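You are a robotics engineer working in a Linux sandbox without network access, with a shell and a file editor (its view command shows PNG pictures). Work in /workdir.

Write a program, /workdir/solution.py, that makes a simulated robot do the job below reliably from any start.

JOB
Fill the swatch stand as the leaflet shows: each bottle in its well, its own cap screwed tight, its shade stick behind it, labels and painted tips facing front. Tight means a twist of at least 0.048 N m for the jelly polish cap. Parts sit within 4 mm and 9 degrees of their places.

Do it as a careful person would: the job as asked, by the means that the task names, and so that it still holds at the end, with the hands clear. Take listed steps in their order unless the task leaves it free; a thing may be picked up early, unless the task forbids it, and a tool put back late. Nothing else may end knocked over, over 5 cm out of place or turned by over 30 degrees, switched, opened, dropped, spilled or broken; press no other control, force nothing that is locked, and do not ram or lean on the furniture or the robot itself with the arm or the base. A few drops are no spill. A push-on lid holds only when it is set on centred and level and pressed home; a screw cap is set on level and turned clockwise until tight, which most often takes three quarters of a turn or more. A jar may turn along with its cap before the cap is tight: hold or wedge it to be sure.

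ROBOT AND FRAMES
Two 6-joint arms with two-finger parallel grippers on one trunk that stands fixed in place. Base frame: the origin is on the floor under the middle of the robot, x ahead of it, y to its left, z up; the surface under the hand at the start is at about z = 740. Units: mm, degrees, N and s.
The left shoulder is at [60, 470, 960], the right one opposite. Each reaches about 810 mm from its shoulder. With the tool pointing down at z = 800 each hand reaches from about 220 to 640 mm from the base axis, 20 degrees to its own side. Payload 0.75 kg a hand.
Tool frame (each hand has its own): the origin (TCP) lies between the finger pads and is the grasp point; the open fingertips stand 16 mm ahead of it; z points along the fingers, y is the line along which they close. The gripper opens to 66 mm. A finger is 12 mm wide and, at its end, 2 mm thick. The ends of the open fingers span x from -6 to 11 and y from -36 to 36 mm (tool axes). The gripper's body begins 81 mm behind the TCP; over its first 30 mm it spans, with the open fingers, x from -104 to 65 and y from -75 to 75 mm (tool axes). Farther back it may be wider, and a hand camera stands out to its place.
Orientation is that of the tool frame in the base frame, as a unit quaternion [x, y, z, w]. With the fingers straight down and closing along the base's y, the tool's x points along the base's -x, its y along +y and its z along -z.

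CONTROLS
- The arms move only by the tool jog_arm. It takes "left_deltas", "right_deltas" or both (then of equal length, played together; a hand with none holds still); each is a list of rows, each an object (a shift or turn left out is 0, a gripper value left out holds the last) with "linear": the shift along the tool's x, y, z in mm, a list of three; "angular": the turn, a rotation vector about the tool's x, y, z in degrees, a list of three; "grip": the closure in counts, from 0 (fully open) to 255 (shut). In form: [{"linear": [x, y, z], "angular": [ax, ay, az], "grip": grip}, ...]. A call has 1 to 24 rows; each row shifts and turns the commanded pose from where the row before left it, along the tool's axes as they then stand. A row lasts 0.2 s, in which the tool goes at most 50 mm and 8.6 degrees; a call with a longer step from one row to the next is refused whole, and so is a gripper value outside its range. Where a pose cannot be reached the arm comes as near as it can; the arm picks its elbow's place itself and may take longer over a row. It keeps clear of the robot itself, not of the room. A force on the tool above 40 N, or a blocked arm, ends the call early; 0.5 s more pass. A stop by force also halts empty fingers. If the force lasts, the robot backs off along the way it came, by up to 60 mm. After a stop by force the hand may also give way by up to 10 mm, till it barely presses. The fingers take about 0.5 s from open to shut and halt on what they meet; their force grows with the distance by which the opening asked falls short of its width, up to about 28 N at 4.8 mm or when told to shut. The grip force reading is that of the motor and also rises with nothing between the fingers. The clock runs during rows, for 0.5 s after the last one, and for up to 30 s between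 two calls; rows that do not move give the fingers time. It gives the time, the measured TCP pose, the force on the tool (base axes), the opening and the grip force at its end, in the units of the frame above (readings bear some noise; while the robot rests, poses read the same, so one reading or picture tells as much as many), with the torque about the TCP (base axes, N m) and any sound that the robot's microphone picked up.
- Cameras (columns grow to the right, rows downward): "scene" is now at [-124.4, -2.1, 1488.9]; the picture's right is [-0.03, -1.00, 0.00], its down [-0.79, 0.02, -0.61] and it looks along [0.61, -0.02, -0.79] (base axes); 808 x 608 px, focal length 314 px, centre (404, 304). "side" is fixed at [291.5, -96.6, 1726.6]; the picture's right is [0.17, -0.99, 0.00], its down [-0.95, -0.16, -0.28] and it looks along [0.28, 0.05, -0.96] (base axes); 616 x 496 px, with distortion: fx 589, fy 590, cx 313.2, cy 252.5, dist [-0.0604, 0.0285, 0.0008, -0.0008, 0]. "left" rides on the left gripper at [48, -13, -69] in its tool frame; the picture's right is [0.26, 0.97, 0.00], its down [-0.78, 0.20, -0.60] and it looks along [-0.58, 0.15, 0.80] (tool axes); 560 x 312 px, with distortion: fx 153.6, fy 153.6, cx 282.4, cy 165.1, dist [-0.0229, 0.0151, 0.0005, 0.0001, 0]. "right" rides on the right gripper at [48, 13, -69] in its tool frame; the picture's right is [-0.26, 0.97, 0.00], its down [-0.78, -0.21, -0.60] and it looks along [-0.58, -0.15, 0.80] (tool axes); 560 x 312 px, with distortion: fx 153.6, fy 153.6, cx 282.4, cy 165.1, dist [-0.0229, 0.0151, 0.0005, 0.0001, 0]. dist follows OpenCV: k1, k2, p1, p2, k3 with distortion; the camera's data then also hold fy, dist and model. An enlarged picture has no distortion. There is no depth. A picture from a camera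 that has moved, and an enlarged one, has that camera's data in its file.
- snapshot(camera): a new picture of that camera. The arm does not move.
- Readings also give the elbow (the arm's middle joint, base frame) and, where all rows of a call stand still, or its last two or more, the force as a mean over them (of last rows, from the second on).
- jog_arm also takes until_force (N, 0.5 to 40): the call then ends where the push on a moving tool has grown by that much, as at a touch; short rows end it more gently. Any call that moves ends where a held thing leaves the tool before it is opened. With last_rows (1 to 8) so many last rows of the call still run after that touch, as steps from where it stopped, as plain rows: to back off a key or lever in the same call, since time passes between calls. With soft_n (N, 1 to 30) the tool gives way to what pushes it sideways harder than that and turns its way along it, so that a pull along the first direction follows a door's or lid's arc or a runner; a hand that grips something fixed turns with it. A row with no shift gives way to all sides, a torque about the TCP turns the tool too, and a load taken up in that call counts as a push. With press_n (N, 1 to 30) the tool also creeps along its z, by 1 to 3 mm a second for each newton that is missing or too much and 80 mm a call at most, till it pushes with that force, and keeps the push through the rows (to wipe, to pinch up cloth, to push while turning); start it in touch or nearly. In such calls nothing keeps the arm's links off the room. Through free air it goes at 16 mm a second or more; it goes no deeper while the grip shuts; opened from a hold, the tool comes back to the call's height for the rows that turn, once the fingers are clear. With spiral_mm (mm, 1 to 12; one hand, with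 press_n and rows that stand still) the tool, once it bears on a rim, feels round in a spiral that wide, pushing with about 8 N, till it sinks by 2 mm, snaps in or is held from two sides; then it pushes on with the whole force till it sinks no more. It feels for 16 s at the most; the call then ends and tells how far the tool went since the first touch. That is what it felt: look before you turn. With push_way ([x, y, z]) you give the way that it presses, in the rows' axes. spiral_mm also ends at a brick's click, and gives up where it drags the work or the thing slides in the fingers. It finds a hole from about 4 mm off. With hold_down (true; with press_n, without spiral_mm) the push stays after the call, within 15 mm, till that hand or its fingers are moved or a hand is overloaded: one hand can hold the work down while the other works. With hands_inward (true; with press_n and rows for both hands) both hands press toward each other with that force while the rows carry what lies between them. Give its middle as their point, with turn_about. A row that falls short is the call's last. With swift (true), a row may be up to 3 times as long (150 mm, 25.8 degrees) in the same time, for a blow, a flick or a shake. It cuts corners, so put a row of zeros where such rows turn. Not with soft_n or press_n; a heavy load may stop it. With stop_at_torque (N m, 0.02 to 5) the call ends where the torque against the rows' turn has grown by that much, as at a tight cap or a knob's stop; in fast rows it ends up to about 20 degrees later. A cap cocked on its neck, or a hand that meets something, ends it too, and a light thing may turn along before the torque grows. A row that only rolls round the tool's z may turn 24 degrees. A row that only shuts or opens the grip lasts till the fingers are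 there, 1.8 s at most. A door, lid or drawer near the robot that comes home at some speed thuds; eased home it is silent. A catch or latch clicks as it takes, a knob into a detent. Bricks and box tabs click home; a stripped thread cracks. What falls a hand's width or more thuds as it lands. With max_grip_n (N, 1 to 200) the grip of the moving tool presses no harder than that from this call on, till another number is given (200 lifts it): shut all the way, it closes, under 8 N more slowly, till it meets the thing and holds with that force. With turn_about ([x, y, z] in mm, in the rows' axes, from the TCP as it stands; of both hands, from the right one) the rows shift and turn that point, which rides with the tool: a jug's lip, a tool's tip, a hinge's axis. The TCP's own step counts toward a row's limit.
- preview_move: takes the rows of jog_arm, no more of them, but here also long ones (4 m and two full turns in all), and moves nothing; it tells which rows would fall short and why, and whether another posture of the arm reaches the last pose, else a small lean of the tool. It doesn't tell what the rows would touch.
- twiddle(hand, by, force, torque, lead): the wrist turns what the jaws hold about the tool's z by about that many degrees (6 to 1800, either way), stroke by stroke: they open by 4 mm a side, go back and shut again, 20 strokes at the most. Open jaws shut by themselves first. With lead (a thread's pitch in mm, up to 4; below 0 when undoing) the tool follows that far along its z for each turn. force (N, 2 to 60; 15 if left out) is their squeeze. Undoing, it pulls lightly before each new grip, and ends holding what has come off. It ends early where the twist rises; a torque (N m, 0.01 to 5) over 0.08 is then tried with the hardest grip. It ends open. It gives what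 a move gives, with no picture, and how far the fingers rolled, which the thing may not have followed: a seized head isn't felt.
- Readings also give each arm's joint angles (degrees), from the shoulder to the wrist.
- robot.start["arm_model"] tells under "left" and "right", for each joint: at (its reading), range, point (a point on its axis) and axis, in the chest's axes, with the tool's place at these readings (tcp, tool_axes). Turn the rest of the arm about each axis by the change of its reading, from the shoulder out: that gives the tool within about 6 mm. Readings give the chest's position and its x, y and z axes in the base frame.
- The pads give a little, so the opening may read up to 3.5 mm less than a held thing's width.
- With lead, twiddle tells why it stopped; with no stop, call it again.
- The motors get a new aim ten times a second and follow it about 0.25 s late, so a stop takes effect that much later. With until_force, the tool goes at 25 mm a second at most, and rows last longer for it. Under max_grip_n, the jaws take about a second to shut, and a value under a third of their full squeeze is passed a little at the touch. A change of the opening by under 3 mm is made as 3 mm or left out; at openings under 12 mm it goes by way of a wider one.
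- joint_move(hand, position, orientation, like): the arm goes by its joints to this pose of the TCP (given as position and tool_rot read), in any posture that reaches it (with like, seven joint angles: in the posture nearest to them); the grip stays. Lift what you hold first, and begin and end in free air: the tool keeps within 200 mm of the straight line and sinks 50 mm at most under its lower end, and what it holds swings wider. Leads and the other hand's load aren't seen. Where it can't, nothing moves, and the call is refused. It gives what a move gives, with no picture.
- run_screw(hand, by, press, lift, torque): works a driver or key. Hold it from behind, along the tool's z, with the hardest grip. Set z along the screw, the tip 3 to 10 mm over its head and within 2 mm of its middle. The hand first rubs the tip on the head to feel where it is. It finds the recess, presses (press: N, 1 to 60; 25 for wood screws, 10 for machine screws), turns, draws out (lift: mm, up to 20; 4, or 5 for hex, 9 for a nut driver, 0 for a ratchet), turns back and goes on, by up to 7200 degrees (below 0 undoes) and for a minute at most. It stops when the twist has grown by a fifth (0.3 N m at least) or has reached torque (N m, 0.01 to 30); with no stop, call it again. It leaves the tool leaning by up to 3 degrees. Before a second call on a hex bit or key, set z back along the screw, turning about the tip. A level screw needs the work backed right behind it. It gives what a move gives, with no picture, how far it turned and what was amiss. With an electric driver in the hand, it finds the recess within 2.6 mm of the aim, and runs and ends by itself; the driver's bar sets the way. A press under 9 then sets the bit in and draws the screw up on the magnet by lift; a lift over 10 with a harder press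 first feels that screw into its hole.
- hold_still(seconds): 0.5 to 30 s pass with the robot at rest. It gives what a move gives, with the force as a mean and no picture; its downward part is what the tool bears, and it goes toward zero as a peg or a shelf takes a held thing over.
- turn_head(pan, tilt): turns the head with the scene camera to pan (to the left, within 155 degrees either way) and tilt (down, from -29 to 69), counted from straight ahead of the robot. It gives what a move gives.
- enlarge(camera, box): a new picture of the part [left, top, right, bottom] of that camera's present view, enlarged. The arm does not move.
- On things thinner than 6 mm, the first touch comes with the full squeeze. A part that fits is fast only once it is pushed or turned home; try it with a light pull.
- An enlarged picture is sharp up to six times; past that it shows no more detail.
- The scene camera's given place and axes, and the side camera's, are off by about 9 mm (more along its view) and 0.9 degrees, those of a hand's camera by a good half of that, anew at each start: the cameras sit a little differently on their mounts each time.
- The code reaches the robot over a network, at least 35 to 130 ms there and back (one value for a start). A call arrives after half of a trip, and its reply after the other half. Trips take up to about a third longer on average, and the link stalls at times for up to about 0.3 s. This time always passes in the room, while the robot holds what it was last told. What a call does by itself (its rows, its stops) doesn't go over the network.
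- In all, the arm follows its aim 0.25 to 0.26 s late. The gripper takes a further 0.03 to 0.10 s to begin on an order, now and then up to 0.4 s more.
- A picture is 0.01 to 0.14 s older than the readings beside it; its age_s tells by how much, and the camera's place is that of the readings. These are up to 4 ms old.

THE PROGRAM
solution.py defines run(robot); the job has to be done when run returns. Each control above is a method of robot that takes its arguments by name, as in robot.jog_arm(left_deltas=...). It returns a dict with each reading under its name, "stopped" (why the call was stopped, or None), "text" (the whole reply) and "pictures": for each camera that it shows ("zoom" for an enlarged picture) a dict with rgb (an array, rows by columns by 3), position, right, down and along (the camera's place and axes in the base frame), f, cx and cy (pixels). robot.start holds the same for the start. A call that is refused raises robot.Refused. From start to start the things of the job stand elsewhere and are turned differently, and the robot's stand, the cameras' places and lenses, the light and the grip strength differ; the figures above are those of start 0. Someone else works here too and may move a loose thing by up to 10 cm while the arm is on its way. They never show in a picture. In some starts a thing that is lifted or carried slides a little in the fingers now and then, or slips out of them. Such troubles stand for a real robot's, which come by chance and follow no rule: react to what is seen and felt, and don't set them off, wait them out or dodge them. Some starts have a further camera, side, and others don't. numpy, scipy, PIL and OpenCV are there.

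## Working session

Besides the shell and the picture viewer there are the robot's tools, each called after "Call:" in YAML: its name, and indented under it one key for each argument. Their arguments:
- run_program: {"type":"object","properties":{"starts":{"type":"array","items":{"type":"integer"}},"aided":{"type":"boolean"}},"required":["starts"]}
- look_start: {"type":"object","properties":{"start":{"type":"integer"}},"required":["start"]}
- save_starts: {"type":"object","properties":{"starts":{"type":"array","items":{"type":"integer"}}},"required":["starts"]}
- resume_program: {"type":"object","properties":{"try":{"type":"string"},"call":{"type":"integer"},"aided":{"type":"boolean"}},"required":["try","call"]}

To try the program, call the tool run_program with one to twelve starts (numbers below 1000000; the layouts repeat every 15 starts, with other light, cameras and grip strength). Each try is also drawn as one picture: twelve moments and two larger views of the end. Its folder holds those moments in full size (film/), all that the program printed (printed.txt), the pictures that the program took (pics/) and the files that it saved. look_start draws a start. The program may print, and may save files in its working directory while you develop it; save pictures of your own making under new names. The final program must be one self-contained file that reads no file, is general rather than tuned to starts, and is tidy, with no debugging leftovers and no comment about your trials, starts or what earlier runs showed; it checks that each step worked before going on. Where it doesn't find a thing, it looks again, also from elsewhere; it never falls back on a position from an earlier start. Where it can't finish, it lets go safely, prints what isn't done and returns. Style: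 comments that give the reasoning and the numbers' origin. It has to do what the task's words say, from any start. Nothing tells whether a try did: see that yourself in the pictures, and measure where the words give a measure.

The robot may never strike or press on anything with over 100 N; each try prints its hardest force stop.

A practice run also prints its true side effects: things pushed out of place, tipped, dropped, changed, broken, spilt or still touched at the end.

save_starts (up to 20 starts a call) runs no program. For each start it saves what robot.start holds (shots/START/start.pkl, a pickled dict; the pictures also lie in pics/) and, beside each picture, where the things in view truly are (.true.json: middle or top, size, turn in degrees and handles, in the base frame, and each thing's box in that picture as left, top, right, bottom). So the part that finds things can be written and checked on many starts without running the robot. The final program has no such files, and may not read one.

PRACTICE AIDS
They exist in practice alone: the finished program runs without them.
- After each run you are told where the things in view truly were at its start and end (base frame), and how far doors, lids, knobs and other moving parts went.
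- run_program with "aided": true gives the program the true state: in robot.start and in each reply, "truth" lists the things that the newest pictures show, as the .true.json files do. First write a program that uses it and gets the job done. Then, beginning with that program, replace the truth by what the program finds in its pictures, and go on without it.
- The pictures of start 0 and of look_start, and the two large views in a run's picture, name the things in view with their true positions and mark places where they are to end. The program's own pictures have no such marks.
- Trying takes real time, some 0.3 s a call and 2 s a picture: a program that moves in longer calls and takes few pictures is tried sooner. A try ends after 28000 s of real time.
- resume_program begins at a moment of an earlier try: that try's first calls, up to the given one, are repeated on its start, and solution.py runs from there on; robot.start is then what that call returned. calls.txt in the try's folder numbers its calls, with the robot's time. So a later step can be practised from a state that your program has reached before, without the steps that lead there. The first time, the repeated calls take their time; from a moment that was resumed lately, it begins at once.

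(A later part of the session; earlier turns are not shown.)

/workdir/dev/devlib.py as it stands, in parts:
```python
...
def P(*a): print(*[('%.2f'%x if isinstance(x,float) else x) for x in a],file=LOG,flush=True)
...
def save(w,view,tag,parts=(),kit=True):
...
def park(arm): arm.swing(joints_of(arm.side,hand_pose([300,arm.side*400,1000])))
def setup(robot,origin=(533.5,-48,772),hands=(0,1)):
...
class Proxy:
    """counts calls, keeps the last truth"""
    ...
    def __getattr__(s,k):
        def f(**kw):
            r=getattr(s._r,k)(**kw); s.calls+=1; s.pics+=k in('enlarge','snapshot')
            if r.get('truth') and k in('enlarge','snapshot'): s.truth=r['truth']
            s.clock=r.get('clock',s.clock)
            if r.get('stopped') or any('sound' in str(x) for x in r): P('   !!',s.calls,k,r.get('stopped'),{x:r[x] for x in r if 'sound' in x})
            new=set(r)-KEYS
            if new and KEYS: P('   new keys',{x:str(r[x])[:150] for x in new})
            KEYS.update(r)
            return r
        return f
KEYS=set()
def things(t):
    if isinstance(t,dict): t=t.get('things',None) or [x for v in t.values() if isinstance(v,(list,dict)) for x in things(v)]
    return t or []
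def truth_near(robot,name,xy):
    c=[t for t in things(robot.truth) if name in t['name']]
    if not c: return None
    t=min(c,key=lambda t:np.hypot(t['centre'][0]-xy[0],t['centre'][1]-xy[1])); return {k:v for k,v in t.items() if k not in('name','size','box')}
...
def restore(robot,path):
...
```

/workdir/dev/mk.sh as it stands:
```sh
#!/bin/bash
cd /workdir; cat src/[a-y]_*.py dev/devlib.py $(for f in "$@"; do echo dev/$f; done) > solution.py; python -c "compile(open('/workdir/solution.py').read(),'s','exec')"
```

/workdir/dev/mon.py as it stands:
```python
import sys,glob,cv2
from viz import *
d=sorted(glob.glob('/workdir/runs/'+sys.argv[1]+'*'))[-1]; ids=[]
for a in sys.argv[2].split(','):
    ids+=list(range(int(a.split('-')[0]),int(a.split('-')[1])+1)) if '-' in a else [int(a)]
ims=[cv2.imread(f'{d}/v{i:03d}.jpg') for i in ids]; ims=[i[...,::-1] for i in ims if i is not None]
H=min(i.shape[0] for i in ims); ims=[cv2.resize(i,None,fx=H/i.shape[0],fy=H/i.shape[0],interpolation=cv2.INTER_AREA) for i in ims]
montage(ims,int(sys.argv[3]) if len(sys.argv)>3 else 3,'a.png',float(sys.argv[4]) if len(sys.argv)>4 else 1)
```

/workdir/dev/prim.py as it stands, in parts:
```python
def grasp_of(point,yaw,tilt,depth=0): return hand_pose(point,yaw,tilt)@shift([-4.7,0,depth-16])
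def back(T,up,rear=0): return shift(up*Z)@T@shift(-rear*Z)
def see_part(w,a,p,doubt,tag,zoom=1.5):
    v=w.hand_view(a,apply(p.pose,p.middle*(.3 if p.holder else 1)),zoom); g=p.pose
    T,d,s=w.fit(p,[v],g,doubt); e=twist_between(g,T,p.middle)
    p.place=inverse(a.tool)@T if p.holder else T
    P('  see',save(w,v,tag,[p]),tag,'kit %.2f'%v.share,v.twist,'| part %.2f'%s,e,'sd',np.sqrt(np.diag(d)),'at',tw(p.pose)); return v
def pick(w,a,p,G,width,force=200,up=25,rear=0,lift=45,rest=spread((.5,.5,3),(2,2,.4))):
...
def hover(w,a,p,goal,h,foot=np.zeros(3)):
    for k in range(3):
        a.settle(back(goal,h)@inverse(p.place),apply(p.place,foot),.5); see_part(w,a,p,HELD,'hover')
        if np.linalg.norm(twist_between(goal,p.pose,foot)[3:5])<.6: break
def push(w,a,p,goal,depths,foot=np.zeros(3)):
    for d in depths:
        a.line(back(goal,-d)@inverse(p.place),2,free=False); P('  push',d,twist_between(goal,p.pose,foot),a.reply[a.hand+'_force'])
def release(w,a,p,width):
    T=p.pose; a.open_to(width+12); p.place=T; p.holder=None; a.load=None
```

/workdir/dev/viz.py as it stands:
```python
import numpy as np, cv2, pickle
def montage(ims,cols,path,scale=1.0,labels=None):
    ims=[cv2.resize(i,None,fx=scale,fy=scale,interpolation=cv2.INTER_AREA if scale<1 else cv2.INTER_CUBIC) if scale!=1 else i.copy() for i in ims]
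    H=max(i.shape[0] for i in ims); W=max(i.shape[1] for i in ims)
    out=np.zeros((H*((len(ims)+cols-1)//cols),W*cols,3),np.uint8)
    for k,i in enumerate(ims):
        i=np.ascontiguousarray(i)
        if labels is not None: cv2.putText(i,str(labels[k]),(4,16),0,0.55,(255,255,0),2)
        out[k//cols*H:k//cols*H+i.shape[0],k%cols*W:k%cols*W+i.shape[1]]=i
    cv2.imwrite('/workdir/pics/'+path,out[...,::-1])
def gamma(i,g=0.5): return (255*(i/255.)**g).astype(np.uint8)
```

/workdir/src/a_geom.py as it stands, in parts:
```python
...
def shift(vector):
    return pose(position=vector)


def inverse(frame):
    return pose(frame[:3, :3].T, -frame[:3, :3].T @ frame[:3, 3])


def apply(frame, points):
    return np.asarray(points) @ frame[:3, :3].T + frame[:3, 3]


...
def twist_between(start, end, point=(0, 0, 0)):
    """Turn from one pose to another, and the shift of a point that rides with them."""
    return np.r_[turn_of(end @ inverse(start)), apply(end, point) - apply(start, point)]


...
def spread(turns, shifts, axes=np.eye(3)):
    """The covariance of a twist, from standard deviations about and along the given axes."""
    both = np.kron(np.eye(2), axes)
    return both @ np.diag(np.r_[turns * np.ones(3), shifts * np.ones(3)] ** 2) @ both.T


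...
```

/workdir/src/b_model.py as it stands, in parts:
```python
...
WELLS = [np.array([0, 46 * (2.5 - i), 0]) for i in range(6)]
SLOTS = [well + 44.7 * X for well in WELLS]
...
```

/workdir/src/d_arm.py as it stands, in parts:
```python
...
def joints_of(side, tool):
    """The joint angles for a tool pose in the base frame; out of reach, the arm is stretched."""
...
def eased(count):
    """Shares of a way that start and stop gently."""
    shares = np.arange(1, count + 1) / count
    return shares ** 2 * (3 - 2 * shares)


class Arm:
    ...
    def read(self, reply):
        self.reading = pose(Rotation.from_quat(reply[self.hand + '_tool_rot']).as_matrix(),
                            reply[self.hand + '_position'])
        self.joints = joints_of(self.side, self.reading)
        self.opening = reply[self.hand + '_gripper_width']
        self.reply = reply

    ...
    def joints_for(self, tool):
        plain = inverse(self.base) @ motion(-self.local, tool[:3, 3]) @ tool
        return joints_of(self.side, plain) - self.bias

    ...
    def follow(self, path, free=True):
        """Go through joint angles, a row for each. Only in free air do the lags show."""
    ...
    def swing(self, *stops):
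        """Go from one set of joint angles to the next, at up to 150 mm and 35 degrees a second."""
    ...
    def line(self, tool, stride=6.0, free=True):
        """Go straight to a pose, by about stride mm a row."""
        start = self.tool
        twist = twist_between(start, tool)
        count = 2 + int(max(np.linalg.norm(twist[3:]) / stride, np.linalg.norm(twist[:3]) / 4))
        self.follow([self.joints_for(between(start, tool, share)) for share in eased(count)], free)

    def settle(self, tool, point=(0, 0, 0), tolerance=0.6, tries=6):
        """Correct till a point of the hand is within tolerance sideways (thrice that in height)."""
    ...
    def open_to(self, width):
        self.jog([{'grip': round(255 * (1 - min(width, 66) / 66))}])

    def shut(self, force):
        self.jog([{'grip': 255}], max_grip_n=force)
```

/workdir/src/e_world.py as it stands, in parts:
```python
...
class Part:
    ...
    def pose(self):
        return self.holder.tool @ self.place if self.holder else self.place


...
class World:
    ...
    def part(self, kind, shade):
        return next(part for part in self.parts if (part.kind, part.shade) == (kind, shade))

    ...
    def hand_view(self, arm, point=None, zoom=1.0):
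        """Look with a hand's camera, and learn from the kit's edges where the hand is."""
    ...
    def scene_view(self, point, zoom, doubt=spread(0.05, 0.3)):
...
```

View /workdir/runs/012_start2/v000.jpg

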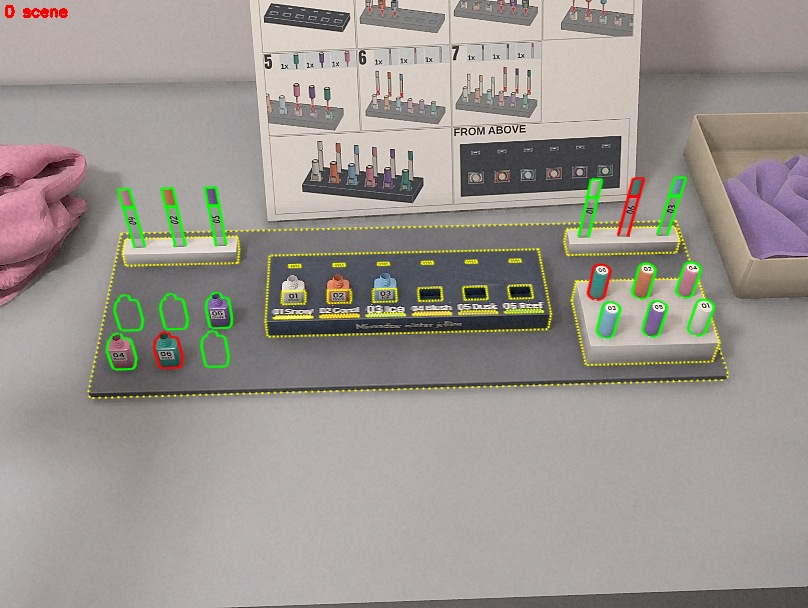

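View /workdir/pics/a.png

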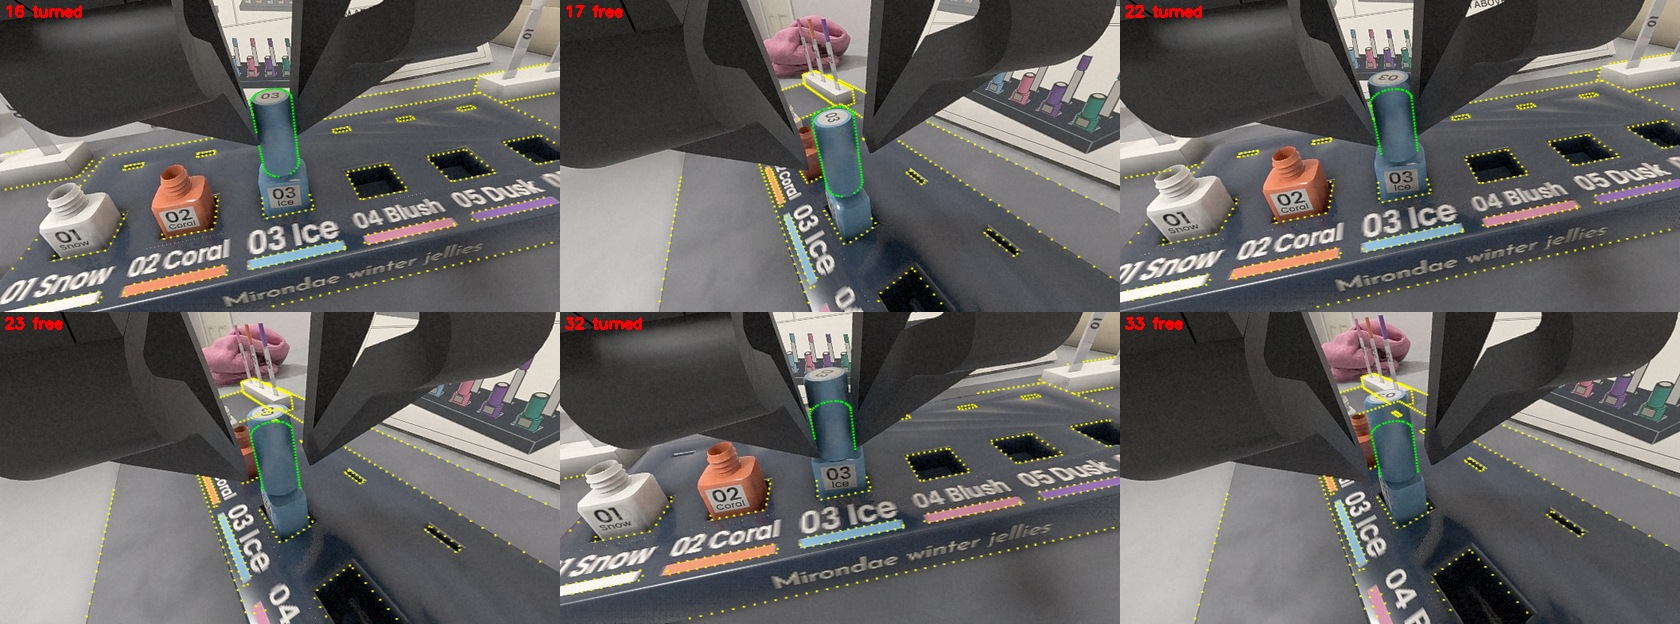

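```bash
cd /workdir; sed -n 250,258p runs/012_start2/calls.txt; cat > dev/e10.py <<'E'
def run(robot):
    w=restore(robot,'/workdir/runs/012_start2/ck254.pkl'); robot=w.robot; a=w.arms[1]
    try:
        p=w.part('cap',2); xy=WELLS[2][:2]+(0.8,0)
        def at(yaw,z): return grasp_of([*xy,z+20],yaw,30,2)
        def torque():
            ts=[]
            for _ in range(3):
                r=robot.hold_still(seconds=.5); ts.append(r['right_wrist_torque']+r['right_force']); a.read(r)
            t=np.mean(ts,0); lag=a.joints-joints_of(a.side,a.aim)
            return 'T %s tau6 %.3f F %s lag %s'%((t[:3]*1000).round(),t[:3]@a.reading[:3,2],t[3:],(lag*100).round())
        z=21.5
        for k,force in enumerate((8,8,8,8,8,8,8,8,8,8,8,12,12,18,18,200,200)):
            if k: a.shut(force)
            z0=z; z=max(18,z-.5)
            a.follow([a.joints_for(at(75-70*u,z0+(z-z0-1)*u)) for u in eased(10)],free=False)
            P('stroke',k,force,a.reply['right_grip_force'],a.opening,twist_between(at(5,z),a.tool),torque())
            a.open_to(27); p.holder=None; a.load=None; p.place=pose(position=[*xy,z])
            v=w.hand_view(a,apply(p.pose,p.middle),2); save(w,v,f'stroke {k}',[p])
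            P('   ',truth_near(robot,'cap',(533,-25)),truth_near(robot,'bottle',(533,-25)),[(t['name'],t['centre'],t['yaw']) for t in things(robot.truth) if 'stand' in t['name']],v.twist)
            a.follow([a.joints_for(at(5+70*u,z)) for u in eased(8)])
            a.settle(at(75,z),tolerance=1)
        a.line(back(a.tool,40))
    except Exception: P(traceback.format_exc())
    park(a); save(w,w.scene_view(WELLS[2],6),'end',kit=False); P('time',time.time()-T0)
E
dev/mk.sh prim.py e10.py
```

```text
250 335.6 s jog_arm
251 337.1 s jog_arm
252 338.7 s jog_arm
253 340.8 s jog_arm
254 340.9 s enlarge
255 344.8 s jog_arm
256 344.9 s enlarge
257 346.1 s jog_arm
258 349.7 s jog_arm
```

Call:
resume_program:
  try: "012_start2"
  call: 254
  aided: true

```text
start 2: the program ran to its end; ended at 573 s after 142 calls; force stops 0; side effects: none; picture: runs/013_start2/film.png
truly, at the start (base frame, mm): jelly polish bottle middle [523.0, 187.0, 768.0], turned -90.0 degrees; shade stick middle [616.0, -243.0, 800.0], turned -90.0 degrees; jelly polish bottle middle [473.0, 142.0, 768.0], turned -90.0 degrees; shade stick middle [616.0, 190.0, 800.0], turned -90.0 degrees; jelly polish bottle middle [523.0, 232.0, 768.0], turned -90.0 degrees; shade stick middle [616.0, -329.0, 800.0], turned -90.0 degrees; jelly polish bottle middle [473.0, 232.0, 768.0], turned -90.0 degrees; shade stick middle [616.0, 233.0, 800.0], turned -90.0 degrees; jelly polish bottle middle [523.0, 142.0, 768.0], turned -90.0 degrees; shade stick middle [616.0, 147.0, 800.0], turned -90.0 degrees; jelly polish bottle middle [473.0, 187.0, 768.0], turned -90.0 degrees; shade stick middle [616.0, -286.0, 800.0], turned -90.0 degrees; jelly polish cap middle [473.0, -328.0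, 782.0], turned -90.0 degrees; jelly polish cap middle [523.0, -283.0, 782.0], turned -90.0 degrees; jelly polish cap middle [473.0, -238.0, 782.0], turned -90.0 degrees; jelly polish cap middle [523.0, -328.0, 782.0], turned -90.0 degrees
truly, at the end (base frame, mm): jelly polish bottle middle [534.0, 67.0, 779.0], turned -89.0 degrees; shade stick middle [615.0, -243.0, 800.0], turned -90.0 degrees; jelly polish bottle middle [533.0, 22.0, 779.0], turned -91.0 degrees; shade stick middle [615.0, 190.0, 800.0], turned -90.0 degrees; jelly polish bottle middle [534.0, -24.0, 779.0], turned -97.0 degrees; shade stick middle [615.0, -329.0, 800.0], turned -90.0 degrees; jelly polish bottle middle [473.0, 232.0, 768.0], turned -90.0 degrees; shade stick middle [615.0, 233.0, 800.0], turned -90.0 degrees; jelly polish bottle middle [523.0, 142.0, 768.0], turned -90.0 degrees; shade stick middle [615.0, 147.0, 800.0], turned -90.0 degrees; jelly polish bottle middle [473.0, 187.0, 768.0], turned -90.0 degrees; shade stick middle [615.0, -286.0, 800.0], turned -90.0 degrees; jelly polish cap middle [473.0, -328.0, 782.0], turned -90.0 degrees; jelly polish cap middle [523.0, -283.0, 782.0], turned -90.0 degrees; jelly polish cap middle [534.0, -24.0, 794.0], turned 139.0 degrees; jelly polish cap middle [523.0, -328.0, 782.0], turned -90.0 degrees
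```

```bash
cd /workdir; cat runs/013_start2/out.txt | cut -c1-260; cd dev; python mon.py 013 8-17 4 0.8
```

```text
   new keys {'left_mean force': '[-0.06, -0.04, 0.28]', 'right_mean force': '[-5.31, -5.46, 2.66]'}
stroke 0 8 10.00 15.70 [-0.4 -0.4  0.4 -0.8  1.1  1.2] T [57. 53. 37.] tau6 -0.001 F [-4.6 -4.7  1.8] lag [  6.  12. -64.  29.  60. -82.]
   new keys {'1.98 times; it has an f, cx and cy of its own': ''}
    {'centre': [534.0, -25.0, 797.0], 'yaw': -104.0, 'tilt': 0, 'foot_top_z': [768.0, 827.0]} {'centre': [534.0, -25.0, 779.0], 'yaw': -97.0, 'tilt': 0, 'foot_top_z': [759.0, 799.0]} [] [-0.6 -0.5  0.3  1.  -0.7 -0.9]
stroke 1 8 8.90 15.70 [ 0.5 -0.2  0.4 -0.   0.6  1.3] T [ 63. -10.  33.] tau6 0.000 F [-2.8 -4.1  2.6] lag [ -5. -32.  23.  -7.  -8. -38.]
    {'centre': [534.0, -25.0, 797.0], 'yaw': -173.0, 'tilt': 0, 'foot_top_z': [767.0, 826.0]} {'centre': [534.0, -25.0, 779.0], 'yaw': -97.0, 'tilt': 0, 'foot_top_z': [759.0, 799.0]} [] [-0.4 -0.3  0.1  0.7 -0.5 -0.9]
stroke 2 8 8.80 15.70 [0.3 0.1 0.2 0.6 0.3 0.5] T [ 83. -43.  43.] tau6 -0.002 F [-3.2 -4.8  1.6] lag [-10.   0. -31.  10.  46. -56.]
    {'centre': [534.0, -25.0, 796.0], 'yaw': 119.0, 'tilt': 0, 'foot_top_z': [767.0, 826.0]} {'centre': [534.0, -25.0, 779.0], 'yaw': -97.0, 'tilt': 0, 'foot_top_z': [759.0, 799.0]} [] [-0.3 -0.3  0.1  0.5 -0.4 -0.7]
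stroke 3 8 7.90 15.70 [ 0.3 -0.1  0.7  0.9  0.6  1.3] T [73. 10. 57.] tau6 -0.014 F [-3.3 -4.2  3. ] lag [ -12.  -15.  -17.    7.   20. -101.]
    {'centre': [534.0, -25.0, 796.0], 'yaw': 51.0, 'tilt': 0, 'foot_top_z': [766.0, 825.0]} {'centre': [534.0, -25.0, 779.0], 'yaw': -97.0, 'tilt': 0, 'foot_top_z': [759.0, 799.0]} [] [-0.3 -0.3  0.1  0.2 -0.2 -0.5]
stroke 4 8 7.90 15.70 [0.  0.1 0.4 0.7 0.3 1.5] T [ 87. -23.  33.] tau6 0.010 F [-3.4 -4.1  1.8] lag [ -12.    3.  -68.   23.   76. -101.]
    {'centre': [534.0, -25.0, 795.0], 'yaw': -18.0, 'tilt': 0, 'foot_top_z': [766.0, 825.0]} {'centre': [534.0, -25.0, 779.0], 'yaw': -96.0, 'tilt': 0, 'foot_top_z': [759.0, 799.0]} [] [-0.2 -0.2  0.1  0.4 -0.2 -0.4]
stroke 5 8 8.10 15.70 [ 0.1 -0.   0.5  0.9  0.1  0.8] T [73.  0. 47.] tau6 -0.006 F [-3.6 -4.8  2.2] lag [-13.  15. -80.  11.  79. -88.]
    {'centre': [534.0, -25.0, 795.0], 'yaw': -87.0, 'tilt': 0, 'foot_top_z': [765.0, 824.0]} {'centre': [534.0, -25.0, 779.0], 'yaw': -96.0, 'tilt': 0, 'foot_top_z': [759.0, 799.0]} [] [-0.2 -0.2  0.1  0.2  0.1 -0.2]
stroke 6 8 8.30 15.70 [0.3 0.1 0.8 0.4 0.1 0.6] T [50. 27. 40.] tau6 -0.009 F [-3.5 -5.1  1.7] lag [ -20.   -0.  -48.   37.   51. -120.]
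    {'centre': [534.0, -25.0, 794.0], 'yaw': -156.0, 'tilt': 0, 'foot_top_z': [765.0, 824.0]} {'centre': [534.0, -25.0, 779.0], 'yaw': -96.0, 'tilt': 0, 'foot_top_z': [759.0, 799.0]} [] [-0.1 -0.2  0.1  0.1  0.1 -0.2]
stroke 7 8 8.50 15.70 [-0.  -0.1  0.9  0.5  0.1  0.2] T [ 10. -40. 120.] tau6 -0.104 F [-2.6 -3.3  2. ] lag [ -15.    1.  -43.   22.   59. -126.]
    {'centre': [534.0, -25.0, 794.0], 'yaw': 142.0, 'tilt': 0, 'foot_top_z': [765.0, 824.0]} {'centre': [534.0, -25.0, 779.0], 'yaw': -97.0, 'tilt': 0, 'foot_top_z': [759.0, 799.0]} [] [-0.2 -0.2  0.1  0.2 -0.  -0.3]
stroke 8 8 8.30 15.70 [ 0.2 -0.1  0.9  0.3 -0.1  1.1] T [ 60. -20. 103.] tau6 -0.064 F [-4.1 -4.6  2.4] lag [ -29.  -24.  -12.   10.   31. -115.]
    {'centre': [534.0, -25.0, 794.0], 'yaw': 139.0, 'tilt': 0, 'foot_top_z': [764.0, 823.0]} {'centre': [534.0, -25.0, 779.0], 'yaw': -97.0, 'tilt': 0, 'foot_top_z': [759.0, 799.0]} [] [-0.1 -0.1  0.1 -0.  -0.2 -0.3]
stroke 9 8 7.50 15.70 [-0.  -0.1  0.8 -0.   0.2  0.5] T [ 47. -27.  80.] tau6 -0.050 F [-3.7 -5.7  1.7] lag [-18. -14. -16. -14.  41. -93.]
    {'centre': [534.0, -25.0, 794.0], 'yaw': 139.0, 'tilt': 0, 'foot_top_z': [764.0, 823.0]} {'centre': [534.0, -25.0, 779.0], 'yaw': -97.0, 'tilt': 0, 'foot_top_z': [759.0, 799.0]} [] [-0.2 -0.2  0.1  0.  -0.1 -0.3]
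stroke 10 8 8.70 15.70 [ 0.1  0.   0.9 -0.2  0.   0.5] T [ 70. -43.  83.] tau6 -0.044 F [-2.8 -4.6  1. ] lag [ -26.  -26.    5.   17.   25. -113.]
    {'centre': [534.0, -25.0, 794.0], 'yaw': 139.0, 'tilt': 0, 'foot_top_z': [764.0, 823.0]} {'centre': [534.0, -25.0, 779.0], 'yaw': -97.0, 'tilt': 0, 'foot_top_z': [759.0, 799.0]} [] [-0.2 -0.1  0.1  0.1 -0.  -0.1]
stroke 11 12 9.80 15.70 [ 0.   0.   0.6  0.2  0.  -0. ] T [ 63. -33. 123.] tau6 -0.081 F [-3.5 -5.6  1.1] lag [-24.   5. -42.   8.  62. -94.]
    {'centre': [534.0, -25.0, 794.0], 'yaw': 139.0, 'tilt': 0, 'foot_top_z': [764.0, 823.0]} {'centre': [534.0, -25.0, 779.0], 'yaw': -97.0, 'tilt': 0, 'foot_top_z': [759.0, 799.0]} [] [-0.1 -0.2  0.   0.3  0.  -0. ]
stroke 12 12 10.10 15.70 [-0.  -0.1  0.7 -0.6  0.3  1.1] T [ 83. -40. 123.] tau6 -0.072 F [-3.  -4.7  2. ] lag [ -9. -28. -11. -33.  51. -69.]
    {'centre': [534.0, -25.0, 794.0], 'yaw': 139.0, 'tilt': 0, 'foot_top_z': [764.0, 823.0]} {'centre': [534.0, -25.0, 779.0], 'yaw': -97.0, 'tilt': 0, 'foot_top_z': [759.0, 799.0]} [] [-0.1 -0.1  0.1  0.2 -0.2 -0.1]
stroke 13 18 15.60 15.40 [-0.1 -0.2  1.2 -1.3  0.4 -0.2] T [ 63. -17. 157.] tau6 -0.109 F [-3.4 -5.   1.3] lag [ -12.  -45.   55.  -14.    5. -113.]
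    {'centre': [534.0, -25.0, 794.0], 'yaw': 139.0, 'tilt': 0, 'foot_top_z': [764.0, 823.0]} {'centre': [534.0, -25.0, 779.0], 'yaw': -97.0, 'tilt': 0, 'foot_top_z': [759.0, 799.0]} [] [-0.1 -0.1  0.1  0.1 -0.  -0.2]
stroke 14 18 15.80 15.40 [-0.1 -0.2  1.1 -0.2  0.4  0.8] T [ 27.   0. 163.] tau6 -0.130 F [-2.8 -4.   2.2] lag [ -16.  -31.    9.  -20.   33. -102.]
    {'centre': [534.0, -24.0, 794.0], 'yaw': 139.0, 'tilt': 0, 'foot_top_z': [764.0, 823.0]} {'centre': [534.0, -24.0, 779.0], 'yaw': -97.0, 'tilt': 0, 'foot_top_z': [759.0, 799.0]} [] [-0.1 -0.1  0.1  0.1 -0.4  0. ]
stroke 15 200 33.20 15.10 [-0.1 -0.3  1.1  0.2  0.3  0.3] T [ 43. -33. 257.] tau6 -0.207 F [-3.1 -5.4  1.7] lag [ -20.  -35.   28.  -17.    5. -128.]
    {'centre': [534.0, -25.0, 794.0], 'yaw': 139.0, 'tilt': 0, 'foot_top_z': [764.0, 823.0]} {'centre': [534.0, -25.0, 779.0], 'yaw': -97.0, 'tilt': 0, 'foot_top_z': [759.0, 799.0]} [] [-0.1 -0.1  0.1  0.2 -0.2 -0.3]
stroke 16 200 33.30 15.10 [-0.1 -0.2  1.2  0.3  0.3  1.5] T [ 63. -60. 257.] tau6 -0.200 F [-2.8 -5.2  1.7] lag [ -24.  -42.    8.    3.   43. -151.]
    {'centre': [534.0, -24.0, 794.0], 'yaw': 139.0, 'tilt': 0, 'foot_top_z': [764.0, 823.0]} {'centre': [534.0, -24.0, 779.0], 'yaw': -97.0, 'tilt': 0, 'foot_top_z': [759.0, 799.0]} [] [-0.1 -0.1  0.1  0.3  0.1 -0.1]
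   new keys {'5.96 times; it has an f, cx and cy of its own': ''}
time 541.64
```

View /workdir/pics/a.png

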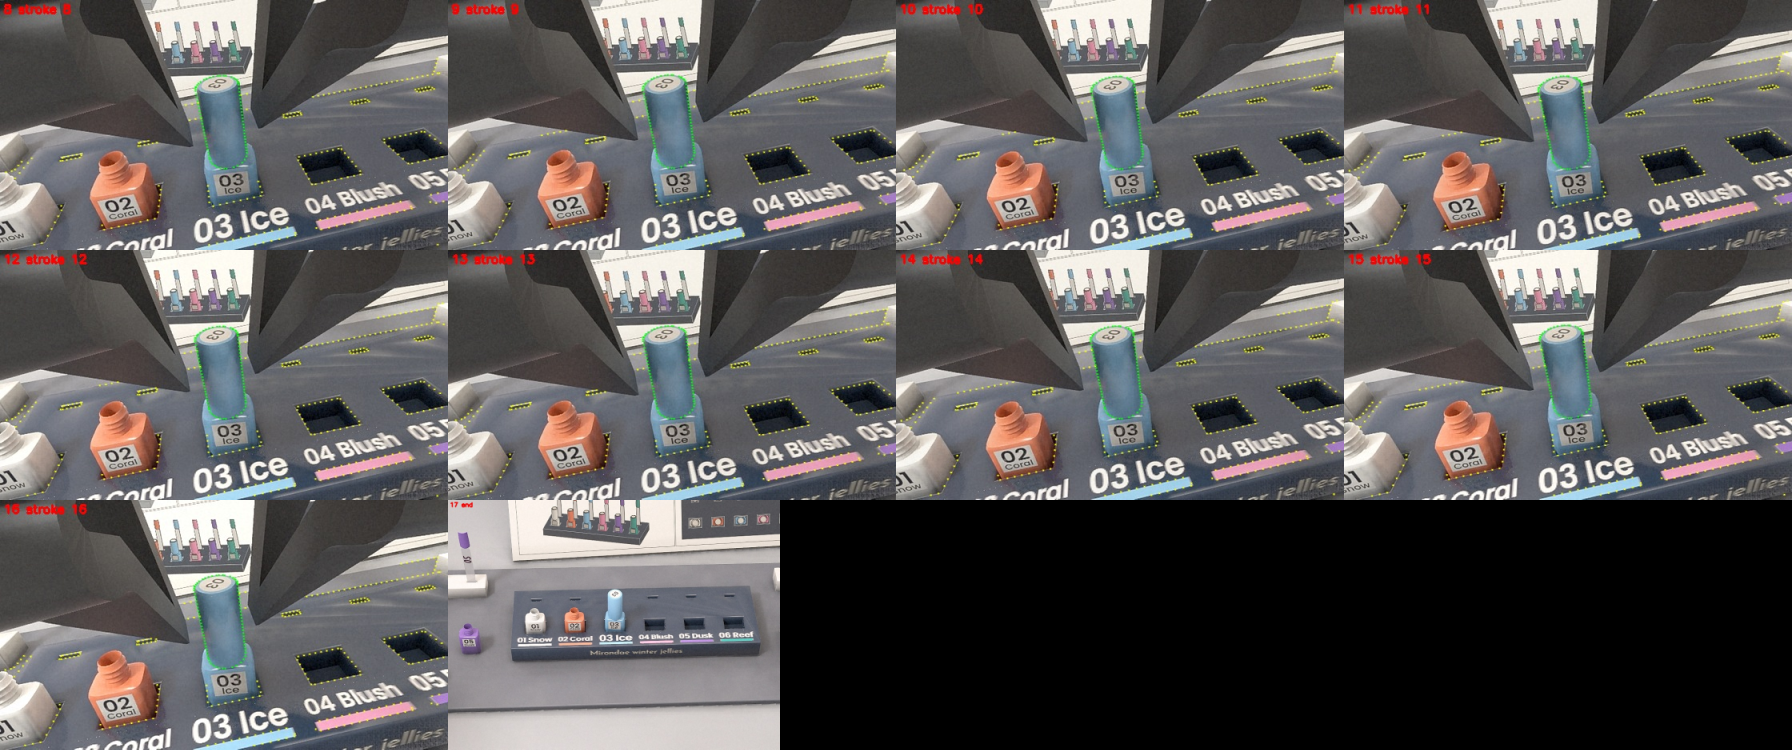

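```bash
cd /workdir; python - <<'E'
import re
s=open('dev/devlib.py').read()
s=s.replace("""            new=set(r)-KEYS
            if new and KEYS: P('   new keys',{x:str(r[x])[:150] for x in new})
            KEYS.update(r)
""","")
open('dev/devlib.py','w').write(s)
E
cat > dev/e11.py <<'E'
def run(robot):
    robot=Proxy(robot)
    w=setup(robot,hands=(1,)); a=w.arms[1]
    global HELD
    HELD=spread((.5,1.5,.5),(.8,.5,.6))
    try:
      for i,slot,tilt,depth in ((2,2,55,3),(5,5,30,3),(0,3,45,10)):
        p=w.part('stick',i); pick(w,a,p,grasp_of([0,0,86],0,tilt,depth),11,200,up=20,lift=32,rest=spread((1,1.5,2),(1,1,.4)))
        P(truth_near(robot,'stick',p.pose[:2,3]+(533,-48)))
        goal=shift(SLOTS[slot]); a.swing(a.joints_for(back(a.tool,40)),a.joints_for(back(goal,60)@inverse(p.place)),a.joints_for(back(goal,15)@inverse(p.place))); see_part(w,a,p,HELD,'over',1)
        for k,dx in enumerate((0,0,1,-1,2,-2)):
            g=shift(dx*X)@goal
            hover(w,a,p,g,2); save(w,w.hand_view(a,SLOTS[slot],5),'foot',[],False);P(truth_near(robot,'stick',SLOTS[slot][:2]+(533,-48))); push(w,a,p,g,(1,4))
            see_part(w,a,p,HELD,'in'); save(w,w.hand_view(a,SLOTS[slot],5),'foot',[],False); P(truth_near(robot,'stick',SLOTS[slot][:2]+(533,-48)))
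            if p.pose[2,3]<-2.5: break
        push(w,a,p,goal,(10,14,18,22)); release(w,a,p,11); a.line(back(a.tool,25))
        see_part(w,a,p,spread(1.5,(.7,.7,3)),'left'); P(truth_near(robot,'stick',SLOTS[slot][:2]+(533,-48))); a.line(back(a.tool,40),10)
    except Exception: P(traceback.format_exc())
    park(a); save(w,w.scene_view(WELLS[2],6),'end',kit=False); P('time',time.time()-T0)
E
dev/mk.sh prim.py e11.py
```

```text
(no output)
```

Call:
run_program:
  starts: [2,17]
  aided: true

```text
start 2: the program ran to its end; ended at 213 s after 160 calls; force stops 0; side effects: none; picture: runs/014_start2/film.png
truly, at the start (base frame, mm): jelly polish bottle middle [523.0, 187.0, 768.0], turned -90.0 degrees; shade stick middle [616.0, -243.0, 800.0], turned -90.0 degrees; jelly polish bottle middle [473.0, 142.0, 768.0], turned -90.0 degrees; shade stick middle [616.0, 190.0, 800.0], turned -90.0 degrees; jelly polish bottle middle [523.0, 232.0, 768.0], turned -90.0 degrees; shade stick middle [616.0, -329.0, 800.0], turned -90.0 degrees; jelly polish bottle middle [473.0, 232.0, 768.0], turned -90.0 degrees; shade stick middle [616.0, 233.0, 800.0], turned -90.0 degrees; jelly polish bottle middle [523.0, 142.0, 768.0], turned -90.0 degrees; shade stick middle [616.0, 147.0, 800.0], turned -90.0 degrees; jelly polish bottle middle [473.0, 187.0, 768.0], turned -90.0 degrees; shade stick middle [616.0, -286.0, 800.0], turned -90.0 degrees; jelly polish cap middle [473.0, -328.0, 782.0], turned -90.0 degrees; jelly polish cap middle [523.0, -283.0, 782.0], turned -90.0 degrees; jelly polish cap middle [473.0, -238.0, 782.0], turned -90.0 degrees; jelly polish cap middle [523.0, -328.0, 782.0], turned -90.0 degrees
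truly, at the end (base frame, mm): jelly polish bottle middle [523.0, 187.0, 768.0], turned -90.0 degrees; shade stick middle [579.0, -71.0, 804.0], turned -90.0 degrees; jelly polish bottle middle [473.0, 142.0, 768.0], turned -90.0 degrees; shade stick middle [615.0, 190.0, 800.0], turned -90.0 degrees; jelly polish bottle middle [523.0, 232.0, 768.0], turned -90.0 degrees; shade stick middle [579.0, -26.0, 804.0], turned -90.0 degrees; jelly polish bottle middle [473.0, 232.0, 768.0], turned -90.0 degrees; shade stick middle [615.0, 233.0, 800.0], turned -90.0 degrees; jelly polish bottle middle [523.0, 142.0, 768.0], turned -90.0 degrees; shade stick middle [615.0, 147.0, 800.0], turned -90.0 degrees; jelly polish bottle middle [473.0, 187.0, 768.0], turned -90.0 degrees; shade stick middle [575.0, -163.0, 804.0], turned -90.0 degrees; jelly polish cap middle [471.0, -328.0, 782.0], turned -90.0 degrees; jelly polish cap middle [521.0, -283.0, 782.0], turned -90.0 degrees; jelly polish cap middle [472.0, -238.0, 782.0], turned -90.0 degrees; jelly polish cap middle [521.0, -328.0, 782.0], turned -90.0 degrees

start 17: the program ran to its end; ended at 241 s after 182 calls; force stops 0; side effects: none; picture: runs/014_start17/film.png
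truly, at the start (base frame, mm): jelly polish bottle middle [523.0, 187.0, 768.0], turned -90.0 degrees; shade stick middle [616.0, -243.0, 800.0], turned -90.0 degrees; jelly polish bottle middle [473.0, 142.0, 768.0], turned -90.0 degrees; shade stick middle [616.0, 190.0, 800.0], turned -90.0 degrees; jelly polish bottle middle [523.0, 232.0, 768.0], turned -90.0 degrees; shade stick middle [616.0, -329.0, 800.0], turned -90.0 degrees; jelly polish bottle middle [473.0, 232.0, 768.0], turned -90.0 degrees; shade stick middle [616.0, 233.0, 800.0], turned -90.0 degrees; jelly polish bottle middle [523.0, 142.0, 768.0], turned -90.0 degrees; shade stick middle [616.0, 147.0, 800.0], turned -90.0 degrees; jelly polish bottle middle [473.0, 187.0, 768.0], turned -90.0 degrees; shade stick middle [616.0, -286.0, 800.0], turned -90.0 degrees; jelly polish cap middle [473.0, -328.0, 782.0], turned -90.0 degrees; jelly polish cap middle [523.0, -283.0, 782.0], turned -90.0 degrees; jelly polish cap middle [473.0, -238.0, 782.0], turned -90.0 degrees; jelly polish cap middle [523.0, -328.0, 782.0], turned -90.0 degrees
truly, at the end (base frame, mm): jelly polish bottle middle [523.0, 187.0, 768.0], turned -90.0 degrees; shade stick middle [580.0, -71.0, 804.0], turned -90.0 degrees; jelly polish bottle middle [473.0, 142.0, 768.0], turned -90.0 degrees; shade stick middle [615.0, 190.0, 800.0], turned -90.0 degrees; jelly polish bottle middle [523.0, 232.0, 768.0], turned -90.0 degrees; shade stick middle [580.0, -25.0, 804.0], turned -90.0 degrees; jelly polish bottle middle [473.0, 232.0, 768.0], turned -90.0 degrees; shade stick middle [615.0, 233.0, 800.0], turned -90.0 degrees; jelly polish bottle middle [523.0, 142.0, 768.0], turned -90.0 degrees; shade stick middle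 [615.0, 147.0, 800.0], turned -90.0 degrees; jelly polish bottle middle [473.0, 187.0, 768.0], turned -90.0 degrees; shade stick middle [579.0, -163.0, 804.0], turned -90.0 degrees; jelly polish cap middle [473.0, -328.0, 782.0], turned -90.0 degrees; jelly polish cap middle [523.0, -283.0, 782.0], turned -90.0 degrees; jelly polish cap middle [473.0, -238.0, 782.0], turned -90.0 degrees; jelly polish cap middle [523.0, -328.0, 782.0], turned -90.0 degrees
```

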